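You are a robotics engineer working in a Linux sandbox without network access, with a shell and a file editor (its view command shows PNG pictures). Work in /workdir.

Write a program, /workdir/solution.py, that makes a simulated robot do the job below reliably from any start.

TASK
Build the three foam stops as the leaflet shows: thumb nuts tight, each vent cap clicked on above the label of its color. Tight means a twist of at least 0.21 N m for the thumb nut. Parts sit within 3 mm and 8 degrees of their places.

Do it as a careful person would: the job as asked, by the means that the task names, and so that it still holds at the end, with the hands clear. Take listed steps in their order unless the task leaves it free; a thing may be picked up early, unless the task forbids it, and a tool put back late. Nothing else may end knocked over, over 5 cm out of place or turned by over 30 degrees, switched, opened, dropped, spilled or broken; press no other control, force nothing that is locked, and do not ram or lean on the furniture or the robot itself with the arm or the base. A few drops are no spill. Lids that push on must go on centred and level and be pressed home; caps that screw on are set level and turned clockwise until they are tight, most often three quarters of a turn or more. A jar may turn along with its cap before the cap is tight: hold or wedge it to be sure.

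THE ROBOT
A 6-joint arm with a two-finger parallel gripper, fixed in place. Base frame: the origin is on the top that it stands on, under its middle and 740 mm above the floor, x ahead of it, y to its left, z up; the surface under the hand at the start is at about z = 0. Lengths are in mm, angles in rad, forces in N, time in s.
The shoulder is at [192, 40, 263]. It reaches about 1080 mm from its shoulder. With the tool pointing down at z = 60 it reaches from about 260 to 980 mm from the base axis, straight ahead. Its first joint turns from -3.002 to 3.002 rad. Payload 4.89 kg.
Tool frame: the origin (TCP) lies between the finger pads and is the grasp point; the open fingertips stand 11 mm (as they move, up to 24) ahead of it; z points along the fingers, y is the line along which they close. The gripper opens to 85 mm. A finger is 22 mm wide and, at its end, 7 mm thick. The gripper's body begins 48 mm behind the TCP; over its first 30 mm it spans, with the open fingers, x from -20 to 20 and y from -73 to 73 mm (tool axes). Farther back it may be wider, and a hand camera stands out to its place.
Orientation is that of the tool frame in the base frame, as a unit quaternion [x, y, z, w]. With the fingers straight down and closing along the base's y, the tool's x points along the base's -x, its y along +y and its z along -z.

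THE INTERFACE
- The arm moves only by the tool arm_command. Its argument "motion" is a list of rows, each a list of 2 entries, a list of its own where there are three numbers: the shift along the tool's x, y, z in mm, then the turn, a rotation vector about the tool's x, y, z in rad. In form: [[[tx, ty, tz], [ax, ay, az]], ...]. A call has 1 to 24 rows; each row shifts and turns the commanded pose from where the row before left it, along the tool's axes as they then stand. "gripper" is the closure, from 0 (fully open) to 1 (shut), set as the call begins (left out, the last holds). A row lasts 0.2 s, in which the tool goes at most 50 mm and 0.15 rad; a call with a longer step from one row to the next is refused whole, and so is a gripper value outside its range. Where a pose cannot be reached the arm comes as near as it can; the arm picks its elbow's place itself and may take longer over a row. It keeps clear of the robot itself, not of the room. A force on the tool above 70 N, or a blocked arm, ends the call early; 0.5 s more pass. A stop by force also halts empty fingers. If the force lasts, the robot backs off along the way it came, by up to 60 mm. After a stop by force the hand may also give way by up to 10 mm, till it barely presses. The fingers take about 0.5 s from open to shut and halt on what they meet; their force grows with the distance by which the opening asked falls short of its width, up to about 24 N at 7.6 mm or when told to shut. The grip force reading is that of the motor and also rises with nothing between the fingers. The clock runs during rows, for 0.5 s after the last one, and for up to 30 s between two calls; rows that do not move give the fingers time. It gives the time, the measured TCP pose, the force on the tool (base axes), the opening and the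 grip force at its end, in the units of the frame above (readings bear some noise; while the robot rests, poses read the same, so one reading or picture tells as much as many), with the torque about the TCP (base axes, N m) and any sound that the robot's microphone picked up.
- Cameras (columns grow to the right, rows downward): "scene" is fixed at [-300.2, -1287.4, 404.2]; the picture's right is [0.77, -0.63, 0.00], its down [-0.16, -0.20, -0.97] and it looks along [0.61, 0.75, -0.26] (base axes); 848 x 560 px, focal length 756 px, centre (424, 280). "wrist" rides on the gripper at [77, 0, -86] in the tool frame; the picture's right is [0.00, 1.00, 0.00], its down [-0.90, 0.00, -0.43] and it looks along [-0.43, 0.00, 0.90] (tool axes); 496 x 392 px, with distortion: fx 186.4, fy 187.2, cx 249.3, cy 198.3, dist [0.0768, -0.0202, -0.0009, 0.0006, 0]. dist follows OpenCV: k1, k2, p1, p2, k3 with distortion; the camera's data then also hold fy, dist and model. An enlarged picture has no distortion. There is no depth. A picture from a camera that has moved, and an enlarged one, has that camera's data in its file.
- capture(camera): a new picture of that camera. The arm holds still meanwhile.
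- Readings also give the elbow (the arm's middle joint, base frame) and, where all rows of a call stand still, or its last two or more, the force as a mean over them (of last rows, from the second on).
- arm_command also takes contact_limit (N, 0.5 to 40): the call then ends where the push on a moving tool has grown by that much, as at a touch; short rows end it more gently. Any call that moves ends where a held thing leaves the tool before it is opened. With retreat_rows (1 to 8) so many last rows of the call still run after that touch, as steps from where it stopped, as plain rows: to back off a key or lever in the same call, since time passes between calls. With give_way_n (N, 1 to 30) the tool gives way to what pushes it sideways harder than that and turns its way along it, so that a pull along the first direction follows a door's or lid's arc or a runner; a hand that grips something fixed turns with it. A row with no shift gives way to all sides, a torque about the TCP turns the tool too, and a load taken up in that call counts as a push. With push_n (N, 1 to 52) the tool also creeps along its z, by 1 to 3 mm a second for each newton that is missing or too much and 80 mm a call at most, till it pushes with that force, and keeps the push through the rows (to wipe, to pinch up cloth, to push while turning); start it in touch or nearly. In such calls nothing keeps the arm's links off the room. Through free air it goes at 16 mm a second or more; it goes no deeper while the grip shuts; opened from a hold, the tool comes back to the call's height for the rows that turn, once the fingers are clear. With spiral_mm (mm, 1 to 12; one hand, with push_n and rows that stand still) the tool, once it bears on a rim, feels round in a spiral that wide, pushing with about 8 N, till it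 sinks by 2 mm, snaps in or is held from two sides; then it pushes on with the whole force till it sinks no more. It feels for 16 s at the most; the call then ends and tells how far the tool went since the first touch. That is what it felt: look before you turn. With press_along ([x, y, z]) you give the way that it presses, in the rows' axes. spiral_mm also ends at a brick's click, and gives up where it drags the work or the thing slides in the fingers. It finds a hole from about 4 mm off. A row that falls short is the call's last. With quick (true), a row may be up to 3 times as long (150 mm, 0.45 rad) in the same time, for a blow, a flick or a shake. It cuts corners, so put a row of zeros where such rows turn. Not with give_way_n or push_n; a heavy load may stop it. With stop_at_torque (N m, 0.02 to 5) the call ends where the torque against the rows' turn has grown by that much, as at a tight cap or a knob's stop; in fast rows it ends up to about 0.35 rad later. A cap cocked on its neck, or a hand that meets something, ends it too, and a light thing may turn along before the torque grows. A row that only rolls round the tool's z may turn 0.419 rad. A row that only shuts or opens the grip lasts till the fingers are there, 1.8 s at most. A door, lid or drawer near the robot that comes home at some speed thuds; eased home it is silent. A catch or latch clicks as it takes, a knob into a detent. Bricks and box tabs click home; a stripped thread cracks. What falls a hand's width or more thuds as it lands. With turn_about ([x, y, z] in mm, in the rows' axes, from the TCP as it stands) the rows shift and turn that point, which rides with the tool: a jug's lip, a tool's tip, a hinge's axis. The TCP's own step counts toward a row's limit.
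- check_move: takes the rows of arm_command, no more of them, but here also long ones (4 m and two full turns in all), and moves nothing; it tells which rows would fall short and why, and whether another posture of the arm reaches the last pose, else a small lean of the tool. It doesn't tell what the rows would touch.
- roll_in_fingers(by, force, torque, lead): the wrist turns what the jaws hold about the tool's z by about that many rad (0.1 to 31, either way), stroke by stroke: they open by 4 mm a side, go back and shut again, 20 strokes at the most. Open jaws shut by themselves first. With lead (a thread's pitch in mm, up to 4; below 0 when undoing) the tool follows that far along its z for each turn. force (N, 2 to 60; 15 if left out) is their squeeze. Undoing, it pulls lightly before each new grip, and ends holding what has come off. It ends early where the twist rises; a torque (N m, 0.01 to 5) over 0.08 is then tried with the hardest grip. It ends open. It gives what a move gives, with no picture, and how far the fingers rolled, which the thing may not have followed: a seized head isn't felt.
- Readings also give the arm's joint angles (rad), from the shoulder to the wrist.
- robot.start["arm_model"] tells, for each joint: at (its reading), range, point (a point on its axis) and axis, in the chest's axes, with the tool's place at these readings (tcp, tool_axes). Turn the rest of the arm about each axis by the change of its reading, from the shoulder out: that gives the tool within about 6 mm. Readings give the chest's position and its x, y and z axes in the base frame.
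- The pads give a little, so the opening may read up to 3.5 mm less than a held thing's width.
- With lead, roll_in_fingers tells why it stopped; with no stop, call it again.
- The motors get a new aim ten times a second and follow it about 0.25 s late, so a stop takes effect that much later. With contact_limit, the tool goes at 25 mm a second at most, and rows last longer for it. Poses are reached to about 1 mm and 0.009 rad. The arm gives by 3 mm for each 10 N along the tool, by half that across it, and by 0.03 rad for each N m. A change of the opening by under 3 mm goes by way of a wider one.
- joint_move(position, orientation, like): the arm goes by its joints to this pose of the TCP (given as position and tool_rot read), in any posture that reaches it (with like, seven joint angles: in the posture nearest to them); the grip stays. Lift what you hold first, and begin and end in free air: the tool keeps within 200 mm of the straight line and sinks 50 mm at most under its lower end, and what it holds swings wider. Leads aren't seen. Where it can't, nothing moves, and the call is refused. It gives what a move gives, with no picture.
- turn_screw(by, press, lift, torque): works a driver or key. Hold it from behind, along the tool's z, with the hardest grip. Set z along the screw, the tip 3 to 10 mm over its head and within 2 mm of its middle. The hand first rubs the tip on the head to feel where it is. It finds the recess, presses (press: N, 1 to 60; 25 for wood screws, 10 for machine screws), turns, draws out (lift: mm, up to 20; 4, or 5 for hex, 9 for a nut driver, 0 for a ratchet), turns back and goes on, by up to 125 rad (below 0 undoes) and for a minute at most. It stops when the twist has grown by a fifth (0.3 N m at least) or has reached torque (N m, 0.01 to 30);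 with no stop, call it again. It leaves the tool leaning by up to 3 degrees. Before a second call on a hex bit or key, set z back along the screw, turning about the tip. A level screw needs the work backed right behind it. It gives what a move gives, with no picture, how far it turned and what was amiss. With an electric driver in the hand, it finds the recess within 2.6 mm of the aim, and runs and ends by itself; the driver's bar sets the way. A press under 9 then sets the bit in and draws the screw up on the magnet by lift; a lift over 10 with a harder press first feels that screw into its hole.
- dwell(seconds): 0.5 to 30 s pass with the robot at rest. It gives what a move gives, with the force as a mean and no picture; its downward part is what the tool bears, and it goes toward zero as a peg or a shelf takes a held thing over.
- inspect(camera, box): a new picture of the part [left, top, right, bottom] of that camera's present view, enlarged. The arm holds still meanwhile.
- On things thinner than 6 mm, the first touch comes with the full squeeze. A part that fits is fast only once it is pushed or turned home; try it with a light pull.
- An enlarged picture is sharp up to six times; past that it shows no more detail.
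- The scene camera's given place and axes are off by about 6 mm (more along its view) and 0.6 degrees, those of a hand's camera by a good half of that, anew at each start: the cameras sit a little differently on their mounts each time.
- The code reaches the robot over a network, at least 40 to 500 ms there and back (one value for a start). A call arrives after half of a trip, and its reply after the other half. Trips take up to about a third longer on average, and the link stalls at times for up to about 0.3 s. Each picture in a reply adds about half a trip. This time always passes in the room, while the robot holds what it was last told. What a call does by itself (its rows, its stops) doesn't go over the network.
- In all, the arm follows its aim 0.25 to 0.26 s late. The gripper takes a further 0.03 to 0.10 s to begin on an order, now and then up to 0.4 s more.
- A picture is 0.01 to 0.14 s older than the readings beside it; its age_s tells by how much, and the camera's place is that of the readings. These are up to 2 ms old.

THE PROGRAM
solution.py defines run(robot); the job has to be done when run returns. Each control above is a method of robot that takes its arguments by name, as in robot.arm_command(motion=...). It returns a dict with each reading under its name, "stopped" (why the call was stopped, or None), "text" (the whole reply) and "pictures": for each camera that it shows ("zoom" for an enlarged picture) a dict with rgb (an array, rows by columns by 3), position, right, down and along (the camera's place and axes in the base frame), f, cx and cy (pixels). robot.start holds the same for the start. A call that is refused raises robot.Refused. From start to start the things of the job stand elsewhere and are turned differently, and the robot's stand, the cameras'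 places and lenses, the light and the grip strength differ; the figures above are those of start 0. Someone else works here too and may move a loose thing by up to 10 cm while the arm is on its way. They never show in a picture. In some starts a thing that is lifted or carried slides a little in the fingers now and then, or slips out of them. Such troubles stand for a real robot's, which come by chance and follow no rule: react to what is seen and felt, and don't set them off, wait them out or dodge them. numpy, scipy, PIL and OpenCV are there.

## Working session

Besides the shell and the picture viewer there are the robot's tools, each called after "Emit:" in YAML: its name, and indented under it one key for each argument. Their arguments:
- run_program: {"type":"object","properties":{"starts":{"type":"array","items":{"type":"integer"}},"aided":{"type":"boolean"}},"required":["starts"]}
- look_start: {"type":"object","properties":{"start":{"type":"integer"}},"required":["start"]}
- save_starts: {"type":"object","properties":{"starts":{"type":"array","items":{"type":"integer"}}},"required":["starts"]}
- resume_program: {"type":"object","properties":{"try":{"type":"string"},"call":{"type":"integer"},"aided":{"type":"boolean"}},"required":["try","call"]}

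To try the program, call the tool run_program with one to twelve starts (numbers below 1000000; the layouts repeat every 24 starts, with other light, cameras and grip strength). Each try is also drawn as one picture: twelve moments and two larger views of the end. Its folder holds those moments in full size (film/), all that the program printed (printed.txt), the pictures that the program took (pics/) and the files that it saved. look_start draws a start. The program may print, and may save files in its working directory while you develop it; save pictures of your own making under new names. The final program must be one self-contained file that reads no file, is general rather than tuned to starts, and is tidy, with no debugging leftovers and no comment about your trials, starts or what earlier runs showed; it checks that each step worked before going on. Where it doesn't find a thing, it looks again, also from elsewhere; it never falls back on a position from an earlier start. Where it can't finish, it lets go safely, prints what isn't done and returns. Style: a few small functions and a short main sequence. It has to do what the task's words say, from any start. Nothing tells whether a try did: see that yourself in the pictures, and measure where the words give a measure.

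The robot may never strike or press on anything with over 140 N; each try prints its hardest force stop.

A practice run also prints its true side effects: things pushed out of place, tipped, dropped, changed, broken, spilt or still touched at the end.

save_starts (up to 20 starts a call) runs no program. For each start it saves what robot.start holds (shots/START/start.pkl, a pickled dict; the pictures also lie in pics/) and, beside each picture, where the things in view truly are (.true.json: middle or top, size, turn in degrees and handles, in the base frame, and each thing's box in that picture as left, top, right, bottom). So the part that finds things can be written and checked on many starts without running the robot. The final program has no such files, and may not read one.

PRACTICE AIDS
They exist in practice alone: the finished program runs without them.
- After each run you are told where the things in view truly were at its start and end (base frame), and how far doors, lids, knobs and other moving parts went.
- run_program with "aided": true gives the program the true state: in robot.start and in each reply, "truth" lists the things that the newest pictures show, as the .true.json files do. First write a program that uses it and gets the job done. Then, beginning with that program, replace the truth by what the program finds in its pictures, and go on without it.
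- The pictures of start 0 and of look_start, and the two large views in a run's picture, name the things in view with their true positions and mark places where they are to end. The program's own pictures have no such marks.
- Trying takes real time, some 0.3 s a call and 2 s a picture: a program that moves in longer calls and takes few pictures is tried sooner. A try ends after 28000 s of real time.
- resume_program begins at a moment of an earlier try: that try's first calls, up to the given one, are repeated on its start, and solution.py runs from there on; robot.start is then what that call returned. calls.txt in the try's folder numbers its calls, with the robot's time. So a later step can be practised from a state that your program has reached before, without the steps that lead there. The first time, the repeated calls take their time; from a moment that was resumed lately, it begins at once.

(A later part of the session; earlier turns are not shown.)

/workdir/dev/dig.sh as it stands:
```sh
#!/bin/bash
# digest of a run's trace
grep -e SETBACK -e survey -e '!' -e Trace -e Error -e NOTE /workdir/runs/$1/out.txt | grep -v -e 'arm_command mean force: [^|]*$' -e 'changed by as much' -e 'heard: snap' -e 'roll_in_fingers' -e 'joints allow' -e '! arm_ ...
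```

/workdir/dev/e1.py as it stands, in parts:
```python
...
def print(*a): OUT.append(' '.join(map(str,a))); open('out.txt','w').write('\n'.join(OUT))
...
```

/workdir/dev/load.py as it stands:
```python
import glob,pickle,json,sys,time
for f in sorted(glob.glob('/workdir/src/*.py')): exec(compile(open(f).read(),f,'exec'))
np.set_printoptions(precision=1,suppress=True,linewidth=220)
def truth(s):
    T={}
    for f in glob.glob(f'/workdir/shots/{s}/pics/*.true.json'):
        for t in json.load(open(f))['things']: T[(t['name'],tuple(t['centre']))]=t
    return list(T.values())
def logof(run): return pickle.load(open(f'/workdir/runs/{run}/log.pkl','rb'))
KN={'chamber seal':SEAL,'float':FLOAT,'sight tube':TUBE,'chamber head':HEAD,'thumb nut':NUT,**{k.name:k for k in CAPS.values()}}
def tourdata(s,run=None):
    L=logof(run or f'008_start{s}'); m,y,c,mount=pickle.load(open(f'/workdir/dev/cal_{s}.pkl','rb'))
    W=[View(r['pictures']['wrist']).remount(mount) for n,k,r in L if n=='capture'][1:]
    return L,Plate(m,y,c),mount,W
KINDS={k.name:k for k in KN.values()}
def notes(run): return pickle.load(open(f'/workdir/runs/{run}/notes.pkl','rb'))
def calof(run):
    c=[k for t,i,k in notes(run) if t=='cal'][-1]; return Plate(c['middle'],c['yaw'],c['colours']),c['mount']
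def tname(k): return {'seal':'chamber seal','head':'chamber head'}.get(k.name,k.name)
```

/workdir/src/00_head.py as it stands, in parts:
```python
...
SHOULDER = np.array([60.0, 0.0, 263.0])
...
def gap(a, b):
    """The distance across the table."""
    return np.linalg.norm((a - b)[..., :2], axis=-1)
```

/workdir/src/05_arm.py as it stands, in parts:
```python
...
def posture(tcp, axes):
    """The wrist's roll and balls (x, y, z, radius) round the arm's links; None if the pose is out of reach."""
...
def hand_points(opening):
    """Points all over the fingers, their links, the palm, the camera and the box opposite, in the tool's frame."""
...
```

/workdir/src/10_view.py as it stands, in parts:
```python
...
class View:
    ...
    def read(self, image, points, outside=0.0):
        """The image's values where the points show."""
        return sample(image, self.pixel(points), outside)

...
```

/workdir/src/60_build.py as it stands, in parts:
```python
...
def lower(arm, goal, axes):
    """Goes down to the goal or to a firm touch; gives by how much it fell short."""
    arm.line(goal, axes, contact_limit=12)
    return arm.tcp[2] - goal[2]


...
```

```bash
cd /workdir
cat > dev/t2.py <<'E'
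exec(open('/workdir/dev/load.py').read())
LEAST_AZIMUTH=-9
seen=[]
for run in ('008_start0','009_start1','009_start6','009_start9'):
    for i,(n,k,r) in enumerate(logof(run)):
        if "robot's body" in r['text']:
            p=np.array(r['position']); R=Rot.from_quat(r['tool_rot']).as_matrix()
            if any(np.linalg.norm(p-q)<8 for q in seen): continue
            seen.append(p); po=posture(p,R)
            if not po: print(run,i,'none',p); continue
            B=po[1]; d=gap(B[:,:3],np.array([-90,-185,0]))-B[:,3]; H=p+hand_points(r['opening'])@R.T
            up=np.linspace(2*B[0,:3]-B[45,:3],B[45,:3],20); lower=B[np.arange(50)%5>=2]
            print(run[4:],i,p,np.round(r['joint angles'],2)[[0,1,3,4,5,6]].round(2).tolist(),'pole %d link %d hand %d'%(d.min(),d.argmin()%5,gap(H,np.array([-90,-185,0])).min()),'| axis: links %d hand %d | upper: links %d hand %d'%((gap(lower[:,:3],SHOULDER)-lower[:,3]).min(),gap(H,SHOULDER).min(),(cdist(lower[:,:3],up).min(1)-lower[:,3]).min(),cdist(H,up).min()))
E
python dev/t2.py
```

```text
start0 2 [  67.8 -505.8  275.6] [-2.0, 0.14, 1.86, 1.76, 1.22, 0.95] pole 12 link 1 hand 274 | axis: links 356 hand 432 | upper: links 325 hand 385
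start0 7 [  64.2 -542.7  281.9] [-1.97, 0.23, 1.72, 1.69, 1.23, 0.9] pole 18 link 1 hand 310 | axis: links 403 hand 470 | upper: links 337 hand 414
start0 29 [ 142.  -292.4  321.3] [-1.91, -0.47, 2.22, 1.57, 1.4, 0.75] pole 27 link 2 hand 172 | axis: links 134 hand 229 | upper: links 263 hand 210
start1 469 [  85.9 -344.3  139.7] [-1.85, -0.0, 2.43, 2.29, 1.63, -0.41] pole 42 link 2 hand 166 | axis: links 198 hand 257 | upper: links 207 hand 241
start1 477 [  86.2 -345.   216.3] [-1.85, -0.17, 2.31, 2.01, 1.63, -0.41] pole 42 link 2 hand 167 | axis: links 199 hand 257 | upper: links 238 hand 246
start6 135 [184.3 123.3 189.9] [0.01, -0.56, 2.58, 1.62, 1.62, -0.11] pole 135 link 1 hand 358 | axis: links 69 hand 120 | upper: links 138 hand 78
start6 177 [211.  176.6 264.2] [-0.13, -0.71, 2.45, 1.4, 1.32, 0.62] pole 156 link 1 hand 397 | axis: links 51 hand 161 | upper: links 163 hand 90
start6 195 [225.4 269.7 342.6] [0.53, -0.52, 2.22, 1.7, 1.51, 1.68] pole 36 link 1 hand 479 | axis: links 119 hand 244 | upper: links 263 hand 232
start6 257 [188.2 123.4 182.3] [0.01, -0.53, 2.6, 1.67, 1.62, -0.12] pole 136 link 1 hand 360 | axis: links 71 hand 122 | upper: links 139 hand 76
start9 27 [192.5 278.  329.3] [0.59, -0.39, 2.14, 1.52, 1.48, 0.36] pole 47 link 1 hand 479 | axis: links 165 hand 248 | upper: links 280 hand 241
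start9 137 [  56.6 -316.2  223.6] [-1.85, -0.18, 2.3, 1.9, 1.78, -0.76] pole 44 link 2 hand 124 | axis: links 201 hand 248 | upper: links 243 hand 256
start9 160 [  55.3 -311.7  130. ] [-1.85, 0.02, 2.45, 2.25, 1.79, -0.78] pole 40 link 2 hand 120 | axis: links 194 hand 243 | upper: links 200 hand 258
start9 193 [223.6 319.3 334. ] [0.6, -0.38, 2.15, 1.73, 1.42, 1.29] pole 49 link 1 hand 516 | axis: links 168 hand 280 | upper: links 276 hand 264
start9 194 [  49.1 -314.8  210.5] [-1.85, -0.17, 2.34, 1.98, 1.81, -0.91] pole 40 link 2 hand 117 | axis: links 193 hand 253 | upper: links 231 hand 250
start9 220 [  57.  -312.7  197.7] [-1.85, -0.14, 2.35, 2.0, 1.79, -0.78] pole 42 link 2 hand 122 | axis: links 195 hand 244 | upper: links 228 hand 246
start9 236 [201.5 291.5 331.9] [0.57, -0.41, 2.16, 1.59, 1.43, 0.72] pole 44 link 1 hand 487 | axis: links 157 hand 250 | upper: links 276 hand 242
```

```bash
cd /workdir && ls -la . src dev runs && wc -l src/*.py
```

```text
.:
total 76
drwxr-xr-x  8 agent agent  4096 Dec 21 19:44 .
drwxr-xr-x 22 root  root   4096 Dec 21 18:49 ..
drwxr-xr-x  2 agent agent  4096 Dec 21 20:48 dev
drwxr-xr-x  2 agent agent  4096 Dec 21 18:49 pics
drwxr-xr-x 18 agent agent  4096 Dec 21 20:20 runs
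drwxr-xr-x 14 agent agent  4096 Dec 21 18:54 shots
-rw-r--r--  1 agent agent 40593 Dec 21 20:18 solution.py
drwxr-xr-x  2 agent agent  4096 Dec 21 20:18 src
drwxr-xr-x  3 agent agent  4096 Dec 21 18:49 start0

dev:
total 6992
drwxr-xr-x 2 agent agent    4096 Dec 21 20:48 .
drwxr-xr-x 8 agent agent    4096 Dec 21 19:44 ..
-rw-r--r-- 1 agent agent    1069 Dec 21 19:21 a.py
-rw-r--r-- 1 agent agent     575 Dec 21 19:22 b.py
-rwxr-xr-x 1 agent agent     217 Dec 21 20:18 build.sh
-rw-r--r-- 1 agent agent    2458 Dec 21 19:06 cal.py
-rw-r--r-- 1 agent agent     252 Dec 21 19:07 cal0.pkl
-rw-r--r-- 1 agent agent     332 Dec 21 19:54 cal_0.pkl
-rw-r--r-- 1 agent agent     332 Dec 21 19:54 cal_10.pkl
-rw-r--r-- 1 agent agent     332 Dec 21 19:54 cal_6.pkl
-rw-r--r-- 1 agent agent     332 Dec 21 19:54 cal_7.pkl
-rwxr-xr-x 1 agent agent     463 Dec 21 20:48 dig.sh
-rw-r--r-- 1 agent agent    2013 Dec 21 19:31 e1.py
-rw-r--r-- 1 agent agent    1070 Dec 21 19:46 e2.py
-rw-r--r-- 1 agent agent    2354 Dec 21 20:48 hook.py
-rw-r--r-- 1 agent agent    5913 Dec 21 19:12 lib0.py
-rw-r--r-- 1 agent agent    1165 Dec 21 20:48 load.py
-rw-r--r-- 1 agent agent  207446 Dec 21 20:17 m1.png
-rw-r--r-- 1 agent agent 4014459 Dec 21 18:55 m2.png
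-rw-r--r-- 1 agent agent 2825270 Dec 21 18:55 m3.png
-rw-r--r-- 1 agent agent     557 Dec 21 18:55 mont.py
-rw-r--r-- 1 agent agent    1020 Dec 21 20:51 t2.py
-rw-r--r-- 1 agent agent     830 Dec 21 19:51 t_aim.py
-rw-r--r-- 1 agent agent    1340 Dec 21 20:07 t_bench.py
-rw-r--r-- 1 agent agent     695 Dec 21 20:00 t_det.py
-rw-r--r-- 1 agent agent     664 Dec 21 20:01 t_fit.py
-rw-r--r-- 1 agent agent     757 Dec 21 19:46 t_plate.py
-rw-r--r-- 1 agent agent    1340 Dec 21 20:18 trace.py

runs:
total 72
drwxr-xr-x 18 agent agent 4096 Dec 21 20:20 .
drwxr-xr-x  8 agent agent 4096 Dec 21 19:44 ..
drwxr-xr-x  4 agent agent 4096 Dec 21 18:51 001_start0
drwxr-xr-x  4 agent agent 4096 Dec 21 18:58 003_start0
drwxr-xr-x  4 agent agent 4096 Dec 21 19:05 004_start0
drwxr-xr-x  4 agent agent 4096 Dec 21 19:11 005_start0
drwxr-xr-x  4 agent agent 4096 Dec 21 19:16 006_start0
drwxr-xr-x  4 agent agent 4096 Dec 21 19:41 007_start0
drwxr-xr-x  4 agent agent 4096 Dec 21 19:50 008_start0
drwxr-xr-x  4 agent agent 4096 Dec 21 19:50 008_start10
drwxr-xr-x  4 agent agent 4096 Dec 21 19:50 008_start6
drwxr-xr-x  4 agent agent 4096 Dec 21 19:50 008_start7
drwxr-xr-x  4 agent agent 4096 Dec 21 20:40 009_start0
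drwxr-xr-x  4 agent agent 4096 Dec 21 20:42 009_start1
drwxr-xr-x  4 agent agent 4096 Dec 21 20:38 009_start2
drwxr-xr-x  4 agent agent 4096 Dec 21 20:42 009_start6
drwxr-xr-x  4 agent agent 4096 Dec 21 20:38 009_start7
drwxr-xr-x  4 agent agent 4096 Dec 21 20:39 009_start9

src:
total 60
drwxr-xr-x 2 agent agent 4096 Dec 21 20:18 .
drwxr-xr-x 8 agent agent 4096 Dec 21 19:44 ..
-rw-r--r-- 1 agent agent 1737 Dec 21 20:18 00_head.py
-rw-r--r-- 1 agent agent 6595 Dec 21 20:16 05_arm.py
-rw-r--r-- 1 agent agent 5017 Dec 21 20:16 10_view.py
-rw-r--r-- 1 agent agent 4014 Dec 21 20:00 20_plate.py
-rw-r--r-- 1 agent agent 4569 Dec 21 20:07 30_parts.py
-rw-r--r-- 1 agent agent 3972 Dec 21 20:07 40_eyes.py
-rw-r--r-- 1 agent agent 6573 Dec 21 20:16 50_bench.py
-rw-r--r-- 1 agent agent 4437 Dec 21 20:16 60_build.py
   52 src/00_head.py
  130 src/05_arm.py
   89 src/10_view.py
   74 src/20_plate.py
   89 src/30_parts.py
   78 src/40_eyes.py
  116 src/50_bench.py
  110 src/60_build.py
  738 total
```

```bash
cd /workdir && cat src/00_head.py src/05_arm.py src/10_view.py
```

```text
"""Builds the three foam stops: seals, floats, sight tubes, heads, thumb nuts, vent caps.

Lengths are in mm, angles in rad. A tool orientation is given by its heading (the side that the hand camera is on)
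and its lean (which raises that side, so that a rod passes beside the palm).
"""
from dataclasses import dataclass
from functools import cached_property
from itertools import permutations, product

import cv2
import numpy as np
from scipy import ndimage
from scipy.optimize import least_squares
from scipy.spatial.distance import cdist
from scipy.spatial.transform import Rotation as Rot

UP = np.array([0.0, 0.0, 1.0])
STILL = [[0, 0, 0], [0, 0, 0]]

SHOULDER = np.array([60.0, 0.0, 263.0])
UPPER_ARM, FOREARM, SIDE_OFFSET, WRIST_LINK, TOOL_LENGTH = 425.0, 392.0, 134.0, 100.0, 242.0
CAMERA, CAMERA_PITCH = np.array([77.0, 0.0, -86.0]), 0.445
LEAST_AZIMUTH = -1.86       # beyond it the forearm meets the post on the robot's stand
STAND = (-140, 150, -215, 215, 105)     # from and to x, from and to y, top
CARRY_Z, CARRY_FOOT = 225.0, 195.0      # how high the empty hand and a part's foot travel
GAPE = 16.0                 # how much wider than a part the fingers open

PITCH, LABEL_SIZE, LABEL_Z, LABEL_TO_ROD = 98.0, (74.0, 26.0), 4.3, 47.0
LABEL_COLOURS = ("red", "green", "orange")
ROD_TOP, SPIGOT_TOP = 166.0, 50.0


class Unfinished(Exception):
    pass


def flat(angle):
    return np.stack([np.cos(angle), np.sin(angle), np.zeros_like(angle)], -1)


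def wrap(angle):
    return (angle + np.pi) % (2 * np.pi) - np.pi


def unit(vectors):
    return vectors / np.linalg.norm(vectors, axis=-1, keepdims=True)


def gap(a, b):
    """The distance across the table."""
    return np.linalg.norm((a - b)[..., :2], axis=-1)


# ---------------------------------------------------------------- the arm

def orientation(heading, lean):
    upright = np.column_stack([flat(heading), flat(heading - np.pi / 2), -UP])
    return upright @ Rot.from_rotvec([0, lean, 0]).as_matrix()


def heading_and_lean(axes):
    return np.arctan2(axes[0, 1], -axes[1, 1]), np.arctan2(axes[2, 0], -axes[2, 2])


def turn_between(axes, other):
    return Rot.from_matrix(axes.T @ other).as_rotvec()


def finger_reach(opening):
    """How far the fingertips stand ahead of the TCP."""
    return 24 - 54 * (1 - np.sqrt(1 - (max(opening / 2 - 5, 0) / 57) ** 2))


def posture(tcp, axes):
    """The wrist's roll and balls (x, y, z, radius) round the arm's links; None if the pose is out of reach."""
    wrist = tcp - TOOL_LENGTH * axes[:, 2] - SHOULDER
    if np.hypot(*wrist[:2]) < SIDE_OFFSET + 50:
        return None
    azimuth = np.arctan2(wrist[1], wrist[0]) - np.arcsin(SIDE_OFFSET / np.hypot(*wrist[:2]))
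    side = flat(azimuth + np.pi / 2)
    link = unit(np.cross(axes[:, 2], side))
    roll = np.arctan2(np.cross(axes[:, 0], link) @ axes[:, 2], -link @ axes[:, 0])
    knuckle = wrist - WRIST_LINK * link - SIDE_OFFSET * side
    span = np.linalg.norm(knuckle)
    if not 150 < span < UPPER_ARM + FOREARM - 2 or abs(roll) > 2.88 or azimuth < LEAST_AZIMUTH:
        return None
    along = (span ** 2 + UPPER_ARM ** 2 - FOREARM ** 2) / (2 * span)
    elbow = (along * knuckle + np.sqrt(UPPER_ARM ** 2 - along ** 2) * np.cross(knuckle, side)) / span
    links = [(elbow / 2 + 138 * side, elbow + 138 * side, 58), (elbow, knuckle, 48), (knuckle, knuckle + 40 * side, 58),
             (knuckle + 130 * side, wrist, 50), (wrist, wrist + 115 * axes[:, 2], 42)]
    starts, ends = (np.array([[*(SHOULDER + link[end]), link[2]] for link in links]) for end in (0, 1))
    return roll, np.linspace(starts, ends, 10).reshape(-1, 4)


def hand_points(opening):
    """Points all over the fingers, their links, the palm, the camera and the box opposite, in the tool's frame."""
    pad, tip = opening / 2, finger_reach(opening)
    boxes = [(-11, 11, pad, pad + 7, tip - 22, tip), (-12, 12, pad, pad + 14, tip - 42, tip - 24),
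             (-15, 15, pad, max(pad + 32, 50), tip - 70, tip - 44), (-20, 20, 0, 70, -110, -62),
             (-20, 20, 0, 25, -60, -48), (65, 101, 0, 15, -120, -84), (-57, -34, 0, 25, -130, -92)]
    half = np.array([point for box in boxes for point in product(
        *[np.linspace(a, b, int((b - a) / 12) + 2) for a, b in zip(box[::2], box[1::2])])])
    return np.vstack([half, half * [1, -1, 1]])


class Arm:
    """Moves the tool. Rows count from the commanded pose, so this keeps an estimate of it: the aim."""

    def __init__(self, robot):
        self.robot = robot
        self.heard = []
        self.note(robot.start, fresh=True)

    def note(self, reply, fresh=False):
        self.reply, self.opening = reply, reply["opening"]
        self.tcp, self.axes = np.array(reply["position"]), Rot.from_quat(reply["tool_rot"]).as_matrix()
        self.heard += [line for line in reply["text"].splitlines() if line.startswith("heard")]
        self.halted = bool(reply["stopped"]) or "out of reach" in reply["text"]
        if fresh or self.halted:
            self.aim, self.aim_axes, self.doubt = self.tcp, self.axes, 1.0
        trust = self.doubt / (self.doubt + 1)
        self.aim, self.doubt = self.aim + trust * (self.tcp - self.aim), trust
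        self.aim_axes = self.aim_axes @ Rot.from_rotvec(0.25 * turn_between(self.aim_axes, self.axes)).as_matrix()

    def follow(self, poses, step=48.0, **options):
        """Goes through the poses; tells whether it got to the last one."""
        rows, tcp, axes = [], self.aim, self.aim_axes
        for goal, goal_axes in poses:
            turn = turn_between(axes, goal_axes)
            count = int(max(np.linalg.norm(goal - tcp) / step, np.linalg.norm(turn) / 0.145)) + 1
            shift, turn = (goal - tcp) / count, turn / count
            for _ in range(count):
                row = [(axes.T @ shift).tolist(), turn.tolist()]
                tcp, axes = tcp + shift, axes @ Rot.from_rotvec(turn).as_matrix()
                rows.append((row, tcp, axes))
        for first in range(0, len(rows), 24):
            batch = rows[first:first + 24]
            self.doubt += 0.03 + (np.linalg.norm(batch[-1][1] - self.aim) / 150) ** 2
            self.aim, self.aim_axes = batch[-1][1:]
            self.note(self.robot.arm_command(motion=[row[0] for row in batch], **options))
            if self.halted:
                return False
        return True

    def line(self, goal, axes=None, **options):
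        return self.follow([(goal, self.aim_axes if axes is None else axes)], **options)

    def travel(self, goal, axes, height=CARRY_Z, **options):
        """Up to the height, round the base at that height, and straight down to the goal."""
        ends = [(np.array([*tcp[:2], max(tcp[2], height)]), turn) for tcp, turn in ((self.aim, self.aim_axes), (goal, axes))]
        polar = []
        for tcp, turn in ends:
            wrist = tcp - TOOL_LENGTH * turn[:, 2] - SHOULDER
            bearing, (heading, lean) = np.arctan2(wrist[1], wrist[0]), heading_and_lean(turn)
            azimuth = bearing - np.arcsin(min(SIDE_OFFSET / np.hypot(*wrist[:2]), 1))
            polar.append([bearing, np.hypot(*wrist[:2]), tcp[2], azimuth + np.pi + wrap(heading - azimuth - np.pi), lean])
        poses = []
        sweep = np.abs(np.subtract(*polar)) @ [max(polar[0][1], polar[1][1]) / 60, 1 / 60, 1 / 60, 5, 5]
        for bearing, radius, z, heading, lean in np.linspace(*polar, int(sweep) + 2):
            turn = orientation(heading, lean)
            poses.append(((SHOULDER + radius * flat(bearing) + TOOL_LENGTH * turn[:, 2]) * [1, 1, 0] + z * UP, turn))
        return self.follow(poses + [(goal, axes)], **options)

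    def settle(self, goal, axes):
        """Corrects the pose till it reads close to the goal."""
        for _ in range(3):
            if gap(self.tcp, goal) > 0.5 or abs(self.tcp[2] - goal[2]) > 1:
                self.doubt += 0.3
                self.line(goal, axes)

    def grip(self, opening):
        self.note(self.robot.arm_command(motion=[STILL], gripper=closure(opening)))

    def push(self, force, **options):
        """Presses straight down with this force."""
        down = (self.axes.T @ -UP).tolist()
        self.note(self.robot.arm_command(motion=[STILL] * 4, push_n=force, press_along=down, **options), fresh=True)


def closure(opening):
    return float(np.clip(1 - opening / 85, 0, 1))

# ---------------------------------------------------------------- pictures

class View:
    """A picture and its camera."""

    def __init__(self, picture):
        self.rgb = picture["rgb"]
        self.size = np.array(self.rgb.shape[1::-1])
        self.focal = np.array([picture["f"], picture.get("fy", picture["f"])])
        self.middle = np.array([picture["cx"], picture["cy"]])
        self.dist = np.array(picture.get("dist", np.zeros(5)), float)
        axes = Rot.from_matrix(np.column_stack([picture[k] for k in ("right", "down", "along")])).as_matrix()
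        self.eye, self.axes = self.given = np.array(picture["position"], float), axes

    def remount(self, mount):
        """Corrects the given place: a shift and a turn (mrad) on the mount, and a shift in the base frame."""
        eye, axes = self.given
        self.eye, self.axes = eye + axes @ mount[:3] + mount[6:], axes @ Rot.from_rotvec(mount[3:6] / 1000).as_matrix()
        return self

    def pixel(self, points):
        local = (points - self.eye) @ self.axes
        depth = np.maximum(local[..., 2], 1e-3)
        x, y = local[..., 0] / depth, local[..., 1] / depth
        k1, k2, p1, p2, _ = self.dist
        r2 = np.minimum(x * x + y * y, 3.5)
        gain = 1 + k1 * r2 + k2 * r2 * r2
        bent = [x * gain + 2 * p1 * x * y + p2 * (r2 + 2 * x * x), y * gain + 2 * p2 * x * y + p1 * (r2 + 2 * y * y)]
        return np.stack(bent, -1) * self.focal + self.middle

    def at_height(self, pixels, z):
        """Where the rays through these pixels meet the level z."""
        flat = ((np.array(pixels, float) - self.middle) / self.focal).reshape(-1, 1, 2)
        flat = cv2.undistortPoints(flat, np.eye(3), self.dist)[:, 0]
        rays = np.column_stack([flat, np.ones(len(flat))]) @ self.axes.T
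        return self.eye + rays * ((z - self.eye[2]) / np.minimum(rays[:, 2:], -1e-6))

    def read(self, image, points, outside=0.0):
        """The image's values where the points show."""
        return sample(image, self.pixel(points), outside)

    def shows(self, points):
        """Which points are in the picture and not behind the open hand."""
        local = (points - self.eye) @ self.axes
        x, y = np.moveaxis(local[..., :2] / np.maximum(local[..., 2:], 1e-3), -1, 0)
        inside = np.all(abs(self.pixel(points) - self.size / 2) < self.size / 2 - 1, -1)
        return inside & ((y < 0.16) | ((abs(x) < 0.34) & (y < 0.7)))

    @cached_property
    def shades(self):
        """For each shade, an image that steps up by about one onto a thing of that shade."""
        rgb = cv2.GaussianBlur(self.rgb / np.float32(255), (0, 0), 0.6)
        hue, sat, val = cv2.split(cv2.cvtColor(rgb, cv2.COLOR_RGB2HSV))
        warmth = np.log((rgb[..., 0] + 0.02) / (rgb[..., 1] + 0.02))
        strong, table = (sat > 0.5) & (val > 0.13), (sat > 0.27) & (val > 0.1) & (hue > 148) & (hue < 205)
        usual_val, usual_warmth = (np.median(image[table | ~table.any()]) for image in (val, warmth))
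        clear = (warmth < 0.08) & (val > 0.6 * usual_val) & ((sat < 0.3) | table)
        return {"table": (sat > 0.12) & (val > 0.08) & (hue > 140) & (hue < 210),
                "red": strong & ((hue < 14) | (hue > 340)),
                "orange": strong & (hue >= 18) & (hue < 38) & (val > 0.3),
                "yellow": (strong | (val > 0.85)) & (hue >= 34) & (hue < 80),
                "brass": (strong | (val > 0.85)) & (hue >= 32) & (hue < 62),
                "dark": np.log(usual_val / np.maximum(val, 0.04)) / 0.5,
                "wood": (sat > 0.45) & (hue > 12) & (hue < 38) & (val < 1.5 * usual_val),
                "green": (sat > 0.4) & (val > 0.13) & (hue > 85) & (hue < 145),
                "grey": np.clip(2 - abs(warmth - 0.05) / 0.2, 0, 1.2) * (val < 1.5 * usual_val),
                "glass": np.maximum((warmth - usual_warmth) / 0.11, -0.5) * clear}


def sample(image, pixels, outside=0.0):
    rows_columns = [pixels[..., 1] - 0.5, pixels[..., 0] - 0.5]
    return ndimage.map_coordinates(image.astype(np.float32), rows_columns, order=1, cval=outside)


def find_edges(view, image, points, outward, span):
    """Where the image falls most steeply within the span of each point, and by how much it falls there."""
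    offsets = np.linspace(-span, span, 41)
    profiles = view.read(image, points[:, None] + outward[:, None] * offsets[:, None], np.nan)
    fall = np.nan_to_num(-ndimage.gaussian_filter1d(profiles, 1.5, axis=1, order=1))
    peak = fall.argmax(1)[:, None]
    weights = np.maximum(fall - 0.5 * fall.max(1, keepdims=True), 0) * (abs(np.arange(41) - peak) < 10) + 1e-12
    clear = (fall * (abs(offsets - offsets[peak]) < 1.6)).sum(1) * (abs(peak[:, 0] - 20) < 19)
    return points + outward * ((weights * offsets).sum(1) / weights.sum(1))[:, None], clear


def level_grid(middle, half, step, z):
    ticks = np.arange(-half, half + step / 2, step)
    x, y = np.meshgrid(middle[0] + ticks, middle[1] + ticks, indexing="ij")
    return np.stack([x, y, np.full_like(x, z)], -1)
```

```bash
cd /workdir && cat src/20_plate.py src/30_parts.py src/40_eyes.py
```

```text
# ---------------------------------------------------------------- the base plate

@dataclass
class Plate:
    middle: np.ndarray      # of the middle label
    yaw: float              # of the row; the rods stand to its left
    colours: tuple

    def point(self, along, across, z=0.0):
        """A place by the plate's own axes; z counts from the table."""
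        return self.middle + along * flat(self.yaw) + across * flat(self.yaw + np.pi / 2) + (z - LABEL_Z) * UP

    def rod(self, station):
        return self.point((station - 1) * PITCH, LABEL_TO_ROD)

    def label_edges(self):
        """Points on the labels' edges and their outward directions."""
        length, width = LABEL_SIZE
        rim = [(t * length, s * width / 2, s * np.pi / 2) for s in (-1, 1) for t in np.linspace(-0.42, 0.42, 10)]
        rim += [(s * length / 2, t * width, np.arccos(s)) for s in (-1, 1) for t in np.linspace(-0.35, 0.35, 8)]
        along, across, angle = np.array([(a + k * PITCH, b, c) for k in (-1, 0, 1) for a, b, c in rim]).T
        return self.point(along[:, None], across[:, None], LABEL_Z), flat(self.yaw + angle)


def spot_plate(views, middle, half, step):
    """The place where three labels in a row show best, and its score from 0 to 1."""
    grid = level_grid(middle, half, step, LABEL_Z)
    maps = {c: np.max([view.read(view.shades[c], grid) for view in views], 0) for c in LABEL_COLOURS + ("table",)}
    size, best = len(grid), (-1.0, None)
    for degrees in np.arange(0, 360, step / 2):
        turn = cv2.getRotationMatrix2D((size / 2 - 0.5,) * 2, -degrees, 1)
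        turned = {c: cv2.warpAffine(image, turn, (size, size)) for c, image in maps.items()}

        def cover(colour, along, across, length, width):
            mean = cv2.blur(turned[colour], (int(width / step) | 1, int(length / step) | 1))
            return np.roll(mean, (-round(along / step), -round(across / step)), (0, 1))
        label = {(c, k): np.clip(2 * cover(c, k * PITCH, 0, *LABEL_SIZE) - 2 * cover(c, k * PITCH, 0, 100, 70), 0, 1) ** 0.5
                 for c in LABEL_COLOURS for k in (-1, 0, 1)}
        bare = cover("table", 0, -50, 280, 40) - cover("table", 0, 50, 280, 60)
        for order in permutations(LABEL_COLOURS):
            score = (sum(label[c, k - 1] for k, c in enumerate(order)) + bare) / 4
            if score.max() > best[0]:
                along, across = (np.array(np.unravel_index(score.argmax(), score.shape)) - (size - 1) / 2) * step
                plate = Plate(grid.mean((0, 1)), np.radians(degrees), order)
                best = (score.max(), Plate(plate.point(along, across, LABEL_Z), plate.yaw, order))
    return best


def calibrate(views, tcps, plate):
    """Fits the plate's place and the hand camera's mount to the labels' edges; also gives the share that fits."""
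    lever = np.vstack([np.hstack([view.given[1], np.eye(3)]) for view in views])
    shift = np.linalg.lstsq(lever, np.ravel([tcp - view.given[0] for view, tcp in zip(views, tcps)]), rcond=None)[0][3:]
    vivid = [np.ptp(view.rgb, axis=2) for view in views]

    def model(x):
        for view in views:
            view.remount(np.r_[x[4:], shift])
        return Plate(x[:3], x[3] / 100, plate.colours)

    x = np.r_[plate.middle, plate.yaw * 100, np.zeros(6)]
    for span in (9, 7, 5, 3, 2.5):
        points, outward = model(x).label_edges()
        edges = []
        for view, image in zip(views, vivid):
            found, clear = find_edges(view, image, points, outward, span)
            edges.append((view, unit(np.cross(found - view.eye, np.cross(outward, UP))) @ view.axes, clear > 20))

        def misses(x):
            rim = model(x).label_edges()[0]
            return np.concatenate([(planes * ((rim - view.eye) @ view.axes)).sum(1)[clear] for view, planes, clear in edges])
        x = least_squares(lambda x: np.r_[misses(x), x[4:] / 30], x, loss="cauchy", f_scale=span / 8).x
    return model(x), np.r_[x[4:], shift], np.sum(abs(misses(x)) < 0.6) / (len(points) * len(views))


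# ---------------------------------------------------------------- the parts

@dataclass(frozen=True)
class Kind:
    name: str
    shade: str              # what sets it off in a picture
    profile: tuple          # the corners (radius, height) of what shows in that shade
    rest: float             # its foot over the table, as it lies ready
    seat: float             # its foot over the table, once it is put on
    tips: float             # the fingertips over its foot, as it is held
    lean: float = 0.0       # the best lean of the hand

    @property
    def radius(self):
        return max(radius for radius, _ in self.profile)

    @property
    def height(self):
        return self.profile[-1][1]


SEAL = Kind("seal", "dark", ((24.8, 0), (25.3, 2.5), (24.8, 5)), 15, 38, -5, 0.5)
FLOAT = Kind("float", "yellow", ((11.5, 0), (14, 2.5), (14, 33.5), (11.5, 36)), 0, 50, 14, 0.5)
TUBE = Kind("sight tube", "glass", ((23, 0), (23, 80)), 0, 43, 60)
HEAD = Kind("head", "grey", ((25.1, 22),), 0, 115, 9.5)
NUT = Kind("thumb nut", "brass", ((14.2, 12.5),), 0, 142.6, 2)
CAPS = {colour: Kind(f"{colour} vent cap", colour, ((9, 0), (9, 14), (6.5, 19)), 0, 156.5, 4) for colour in LABEL_COLOURS}


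def outline(kind, feet, eye):
    """Points on the silhouettes of parts that stand on these feet, and the outward directions there."""
    eye = (eye - feet)[..., None, :]
    radii, heights = np.array(kind.profile, float).T
    bearing = np.arctan2(eye[..., 1], eye[..., 0])
    out = flat(bearing + np.linspace(-np.pi, np.pi, 24, endpoint=False))
    slopes = (radii - (out * eye).sum(-1, keepdims=True)) / (eye[..., 2:] - heights)
    corner = slopes.argmax(-1)[..., None]
    levels = np.linspace(*heights[radii == kind.radius][[0, -1]], int(kind.height / 12) + 2)[1:-1].repeat(2)
    side = flat(bearing + np.arccos(np.minimum(kind.radius / gap(eye, 0), 1)) * (-1) ** np.arange(len(levels)))
    points = np.concatenate([radii[corner] * out + heights[corner] * UP, kind.radius * side + levels[:, None] * UP], -2)
    return feet[..., None, :] + points, np.concatenate([unit(out + slopes.max(-1, keepdims=True) * UP), side], -2)


def ring_shade(view, shade, middles, radius):
    """How much of this shade a level ring shows, from 0 to 1."""
    ring = middles[..., None, :] + radius * flat(np.arange(6) * np.pi / 3)
    return np.clip(view.read(view.shades[shade], ring), 0, 1).mean(-1)


def likeness(view, kind, feet):
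    """How well such a part shows at each place, from 0 to 1; NaN where the view can't tell."""
    points, outward = outline(kind, feet, view.eye)
    pixel = np.linalg.norm(feet - view.eye, axis=-1) / view.focal[0]
    step = outward * np.maximum(1.1 * pixel, 1.5)[..., None, None]
    image = view.shades[kind.shade]
    score = np.clip(view.read(image, points - step) - view.read(image, points + step), 0, 1).mean(-1)
    if kind in (SEAL, HEAD):
        score *= abs(ring_shade(view, "grey", feet + kind.height * UP, 12) - (kind == SEAL))
    return np.where(view.shows(points).all(-1) & (pixel < 4.2), score, np.nan)


def spot_parts(views, kind, feet):
    """The places near these feet where such a part shows, with their scores, the best first."""
    def rate(feet):
        best = -np.sort([-likeness(view, kind, feet) for view in views], 0)[:4]
        return np.nansum(best, 0) / (np.isfinite(best).sum(0) * 0.9 + 0.1 * len(best))

    votes = sum(ring_shade(view, kind.shade, feet + kind.height * UP, 0.85 * kind.radius) > 0.6 for view in views)
    feet = feet[votes >= 1 + len(views) // 6]
    scores, found = rate(feet), []
    while len(found) < 8 and scores.max(initial=0) > 0.35:
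        near = level_grid(feet[scores.argmax()], 3, 1, feet[0, 2]).reshape(-1, 3)
        fine = rate(near)
        found.append((fine.max(), near[fine > fine.max() - 0.02].mean(0)))
        scores[gap(feet, found[-1][1]) < 1.8 * kind.radius] = 0
    return sorted(found, key=lambda pair: -pair[0])


def fit_part(view, kind, foot):
    """Shifts the part across the table till its silhouette fits; also gives the share of it that does."""
    for span in (7, 4, 2.5):
        points, outward = outline(kind, foot, view.eye)
        found, clear = find_edges(view, view.shades[kind.shade], points, outward, span)
        ways, offsets = outward[clear > 0.4, :2], ((found - points) * outward).sum(1)[clear > 0.4]
        fit = least_squares(lambda shift: np.r_[ways @ shift - offsets, shift / 20], [0, 0], loss="cauchy", f_scale=span / 5)
        foot = foot + [*fit.x, 0]
    return foot, np.sum(abs(fit.fun[:-2]) < 1) / len(points)


# ---------------------------------------------------------------- looking

class Eyes:
    """Takes pictures with the hand camera."""

    def __init__(self, arm):
        self.arm, self.mount = arm, np.zeros(9)
        self.lens = arm.robot.start["pictures"]["wrist"]
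        self.held = arm.axes.T @ View(self.lens).axes

    def wide(self):
        return View(self.arm.robot.capture(camera="wrist")["pictures"]["wrist"]).remount(self.mount)

    def close(self, points):
        """An enlarged picture that holds these points."""
        view = View(self.lens)
        view.given = self.arm.tcp + self.arm.axes @ CAMERA, self.arm.axes @ self.held
        pixels = view.remount(self.mount).pixel(points)
        low, high = pixels.min(0), pixels.max(0)
        half = view.size / 2 * np.clip(((high - low + 16) / view.size).max(), 1 / 5, 1)
        middle = np.clip((low + high) / 2, half, view.size - half)
        reply = self.arm.robot.inspect(camera="wrist", box=np.r_[middle - half, middle + half].tolist())
        return View(reply["pictures"]["zoom"]).remount(self.mount)

    def stand(self, eye, heading, lean):
        """Brings the open hand's camera as near to this place and heading as the arm reaches."""
        outward = unit((eye - SHOULDER) * [1, 1, 0])
        for slide, swing in sorted(product(range(-400, 301, 20), np.arange(-1.5, 1.6, 0.25)), key=lambda o: abs(o[0]) / 200 + abs(o[1])):
            axes = orientation(heading + swing, lean)
            tcp = eye + slide * outward - axes @ CAMERA
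            if gap(tcp, SHOULDER) > 300 and all(posture(tcp + shift * outward, axes) for shift in (-30, 30)):
                return self.arm.travel(tcp, axes, gripper=0.0)
        return False


def find_plate(eyes):
    """Finds the plate in the first pictures, and makes sure from above; looks from elsewhere if need be."""
    views = [View(picture) for picture in eyes.arm.robot.start["pictures"].values()]
    bearing = np.arctan2(*(eyes.arm.tcp - SHOULDER)[1::-1])
    for swing in (0, 0.6, -0.6, 1.2, -1.2):
        if swing:
            eyes.stand(SHOULDER + 450 * flat(bearing + swing) + 220 * UP, bearing + swing + np.pi, 0.0)
            views = [eyes.wide(), View(eyes.arm.robot.capture(camera="scene")["pictures"]["scene"])]
        score, plate = spot_plate(views, SHOULDER, 1000, 7)
        if score > 0.5:
            eyes.stand(plate.point(0, -70, 380), plate.yaw + np.pi / 2, CAMERA_PITCH)
            score, plate = spot_plate([eyes.wide()], plate.middle, 260, 2)
            if score > 0.7:
                return plate
    raise Unfinished("the plate with its three labels was not found")


def tour(eyes, plate, aside=0.0):
    """Stands the camera at places all round the plate, one after the other."""
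    for along, across, z, heading, lean in ((0, -120, 380, 1.6, 0.45), (260, -140, 430, 1.9, 0.45), (280, 150, 430, 1.4, 0.0),
                                            (220, 310, 430, -1.7, 0.45), (0, 190, 380, -2.6, 0.2), (-220, 310, 430, -1.4, 0.45),
                                            (-280, 150, 430, 1.7, 0.0), (-260, -140, 430, 1.2, 0.45)):
        if eyes.stand(plate.point(along * (1 + aside), across + 100 * aside, z), plate.yaw + heading + aside, lean):
            yield eyes.wide()


def measure_plate(eyes, plate):
    """Calibrates on the labels during a tour; gives the plate's exact place and the tour's views."""
    wides, closes, tcps = [], [], []
    rim = plate.label_edges()[0]
    for aside in (0.0, 0.3):
        for view in tour(eyes, plate, aside):
            wides.append(view)
            if view.shows(rim).mean() > 0.6:
                closes.append(eyes.close(rim))
                tcps.append(eyes.arm.tcp)
        if len(closes) >= 4:
            exact, eyes.mount, share = calibrate(closes, tcps, plate)
            if share > 0.6:
                return exact, [view.remount(eyes.mount) for view in wides]
    raise Unfinished("the plate's place could not be measured")
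```

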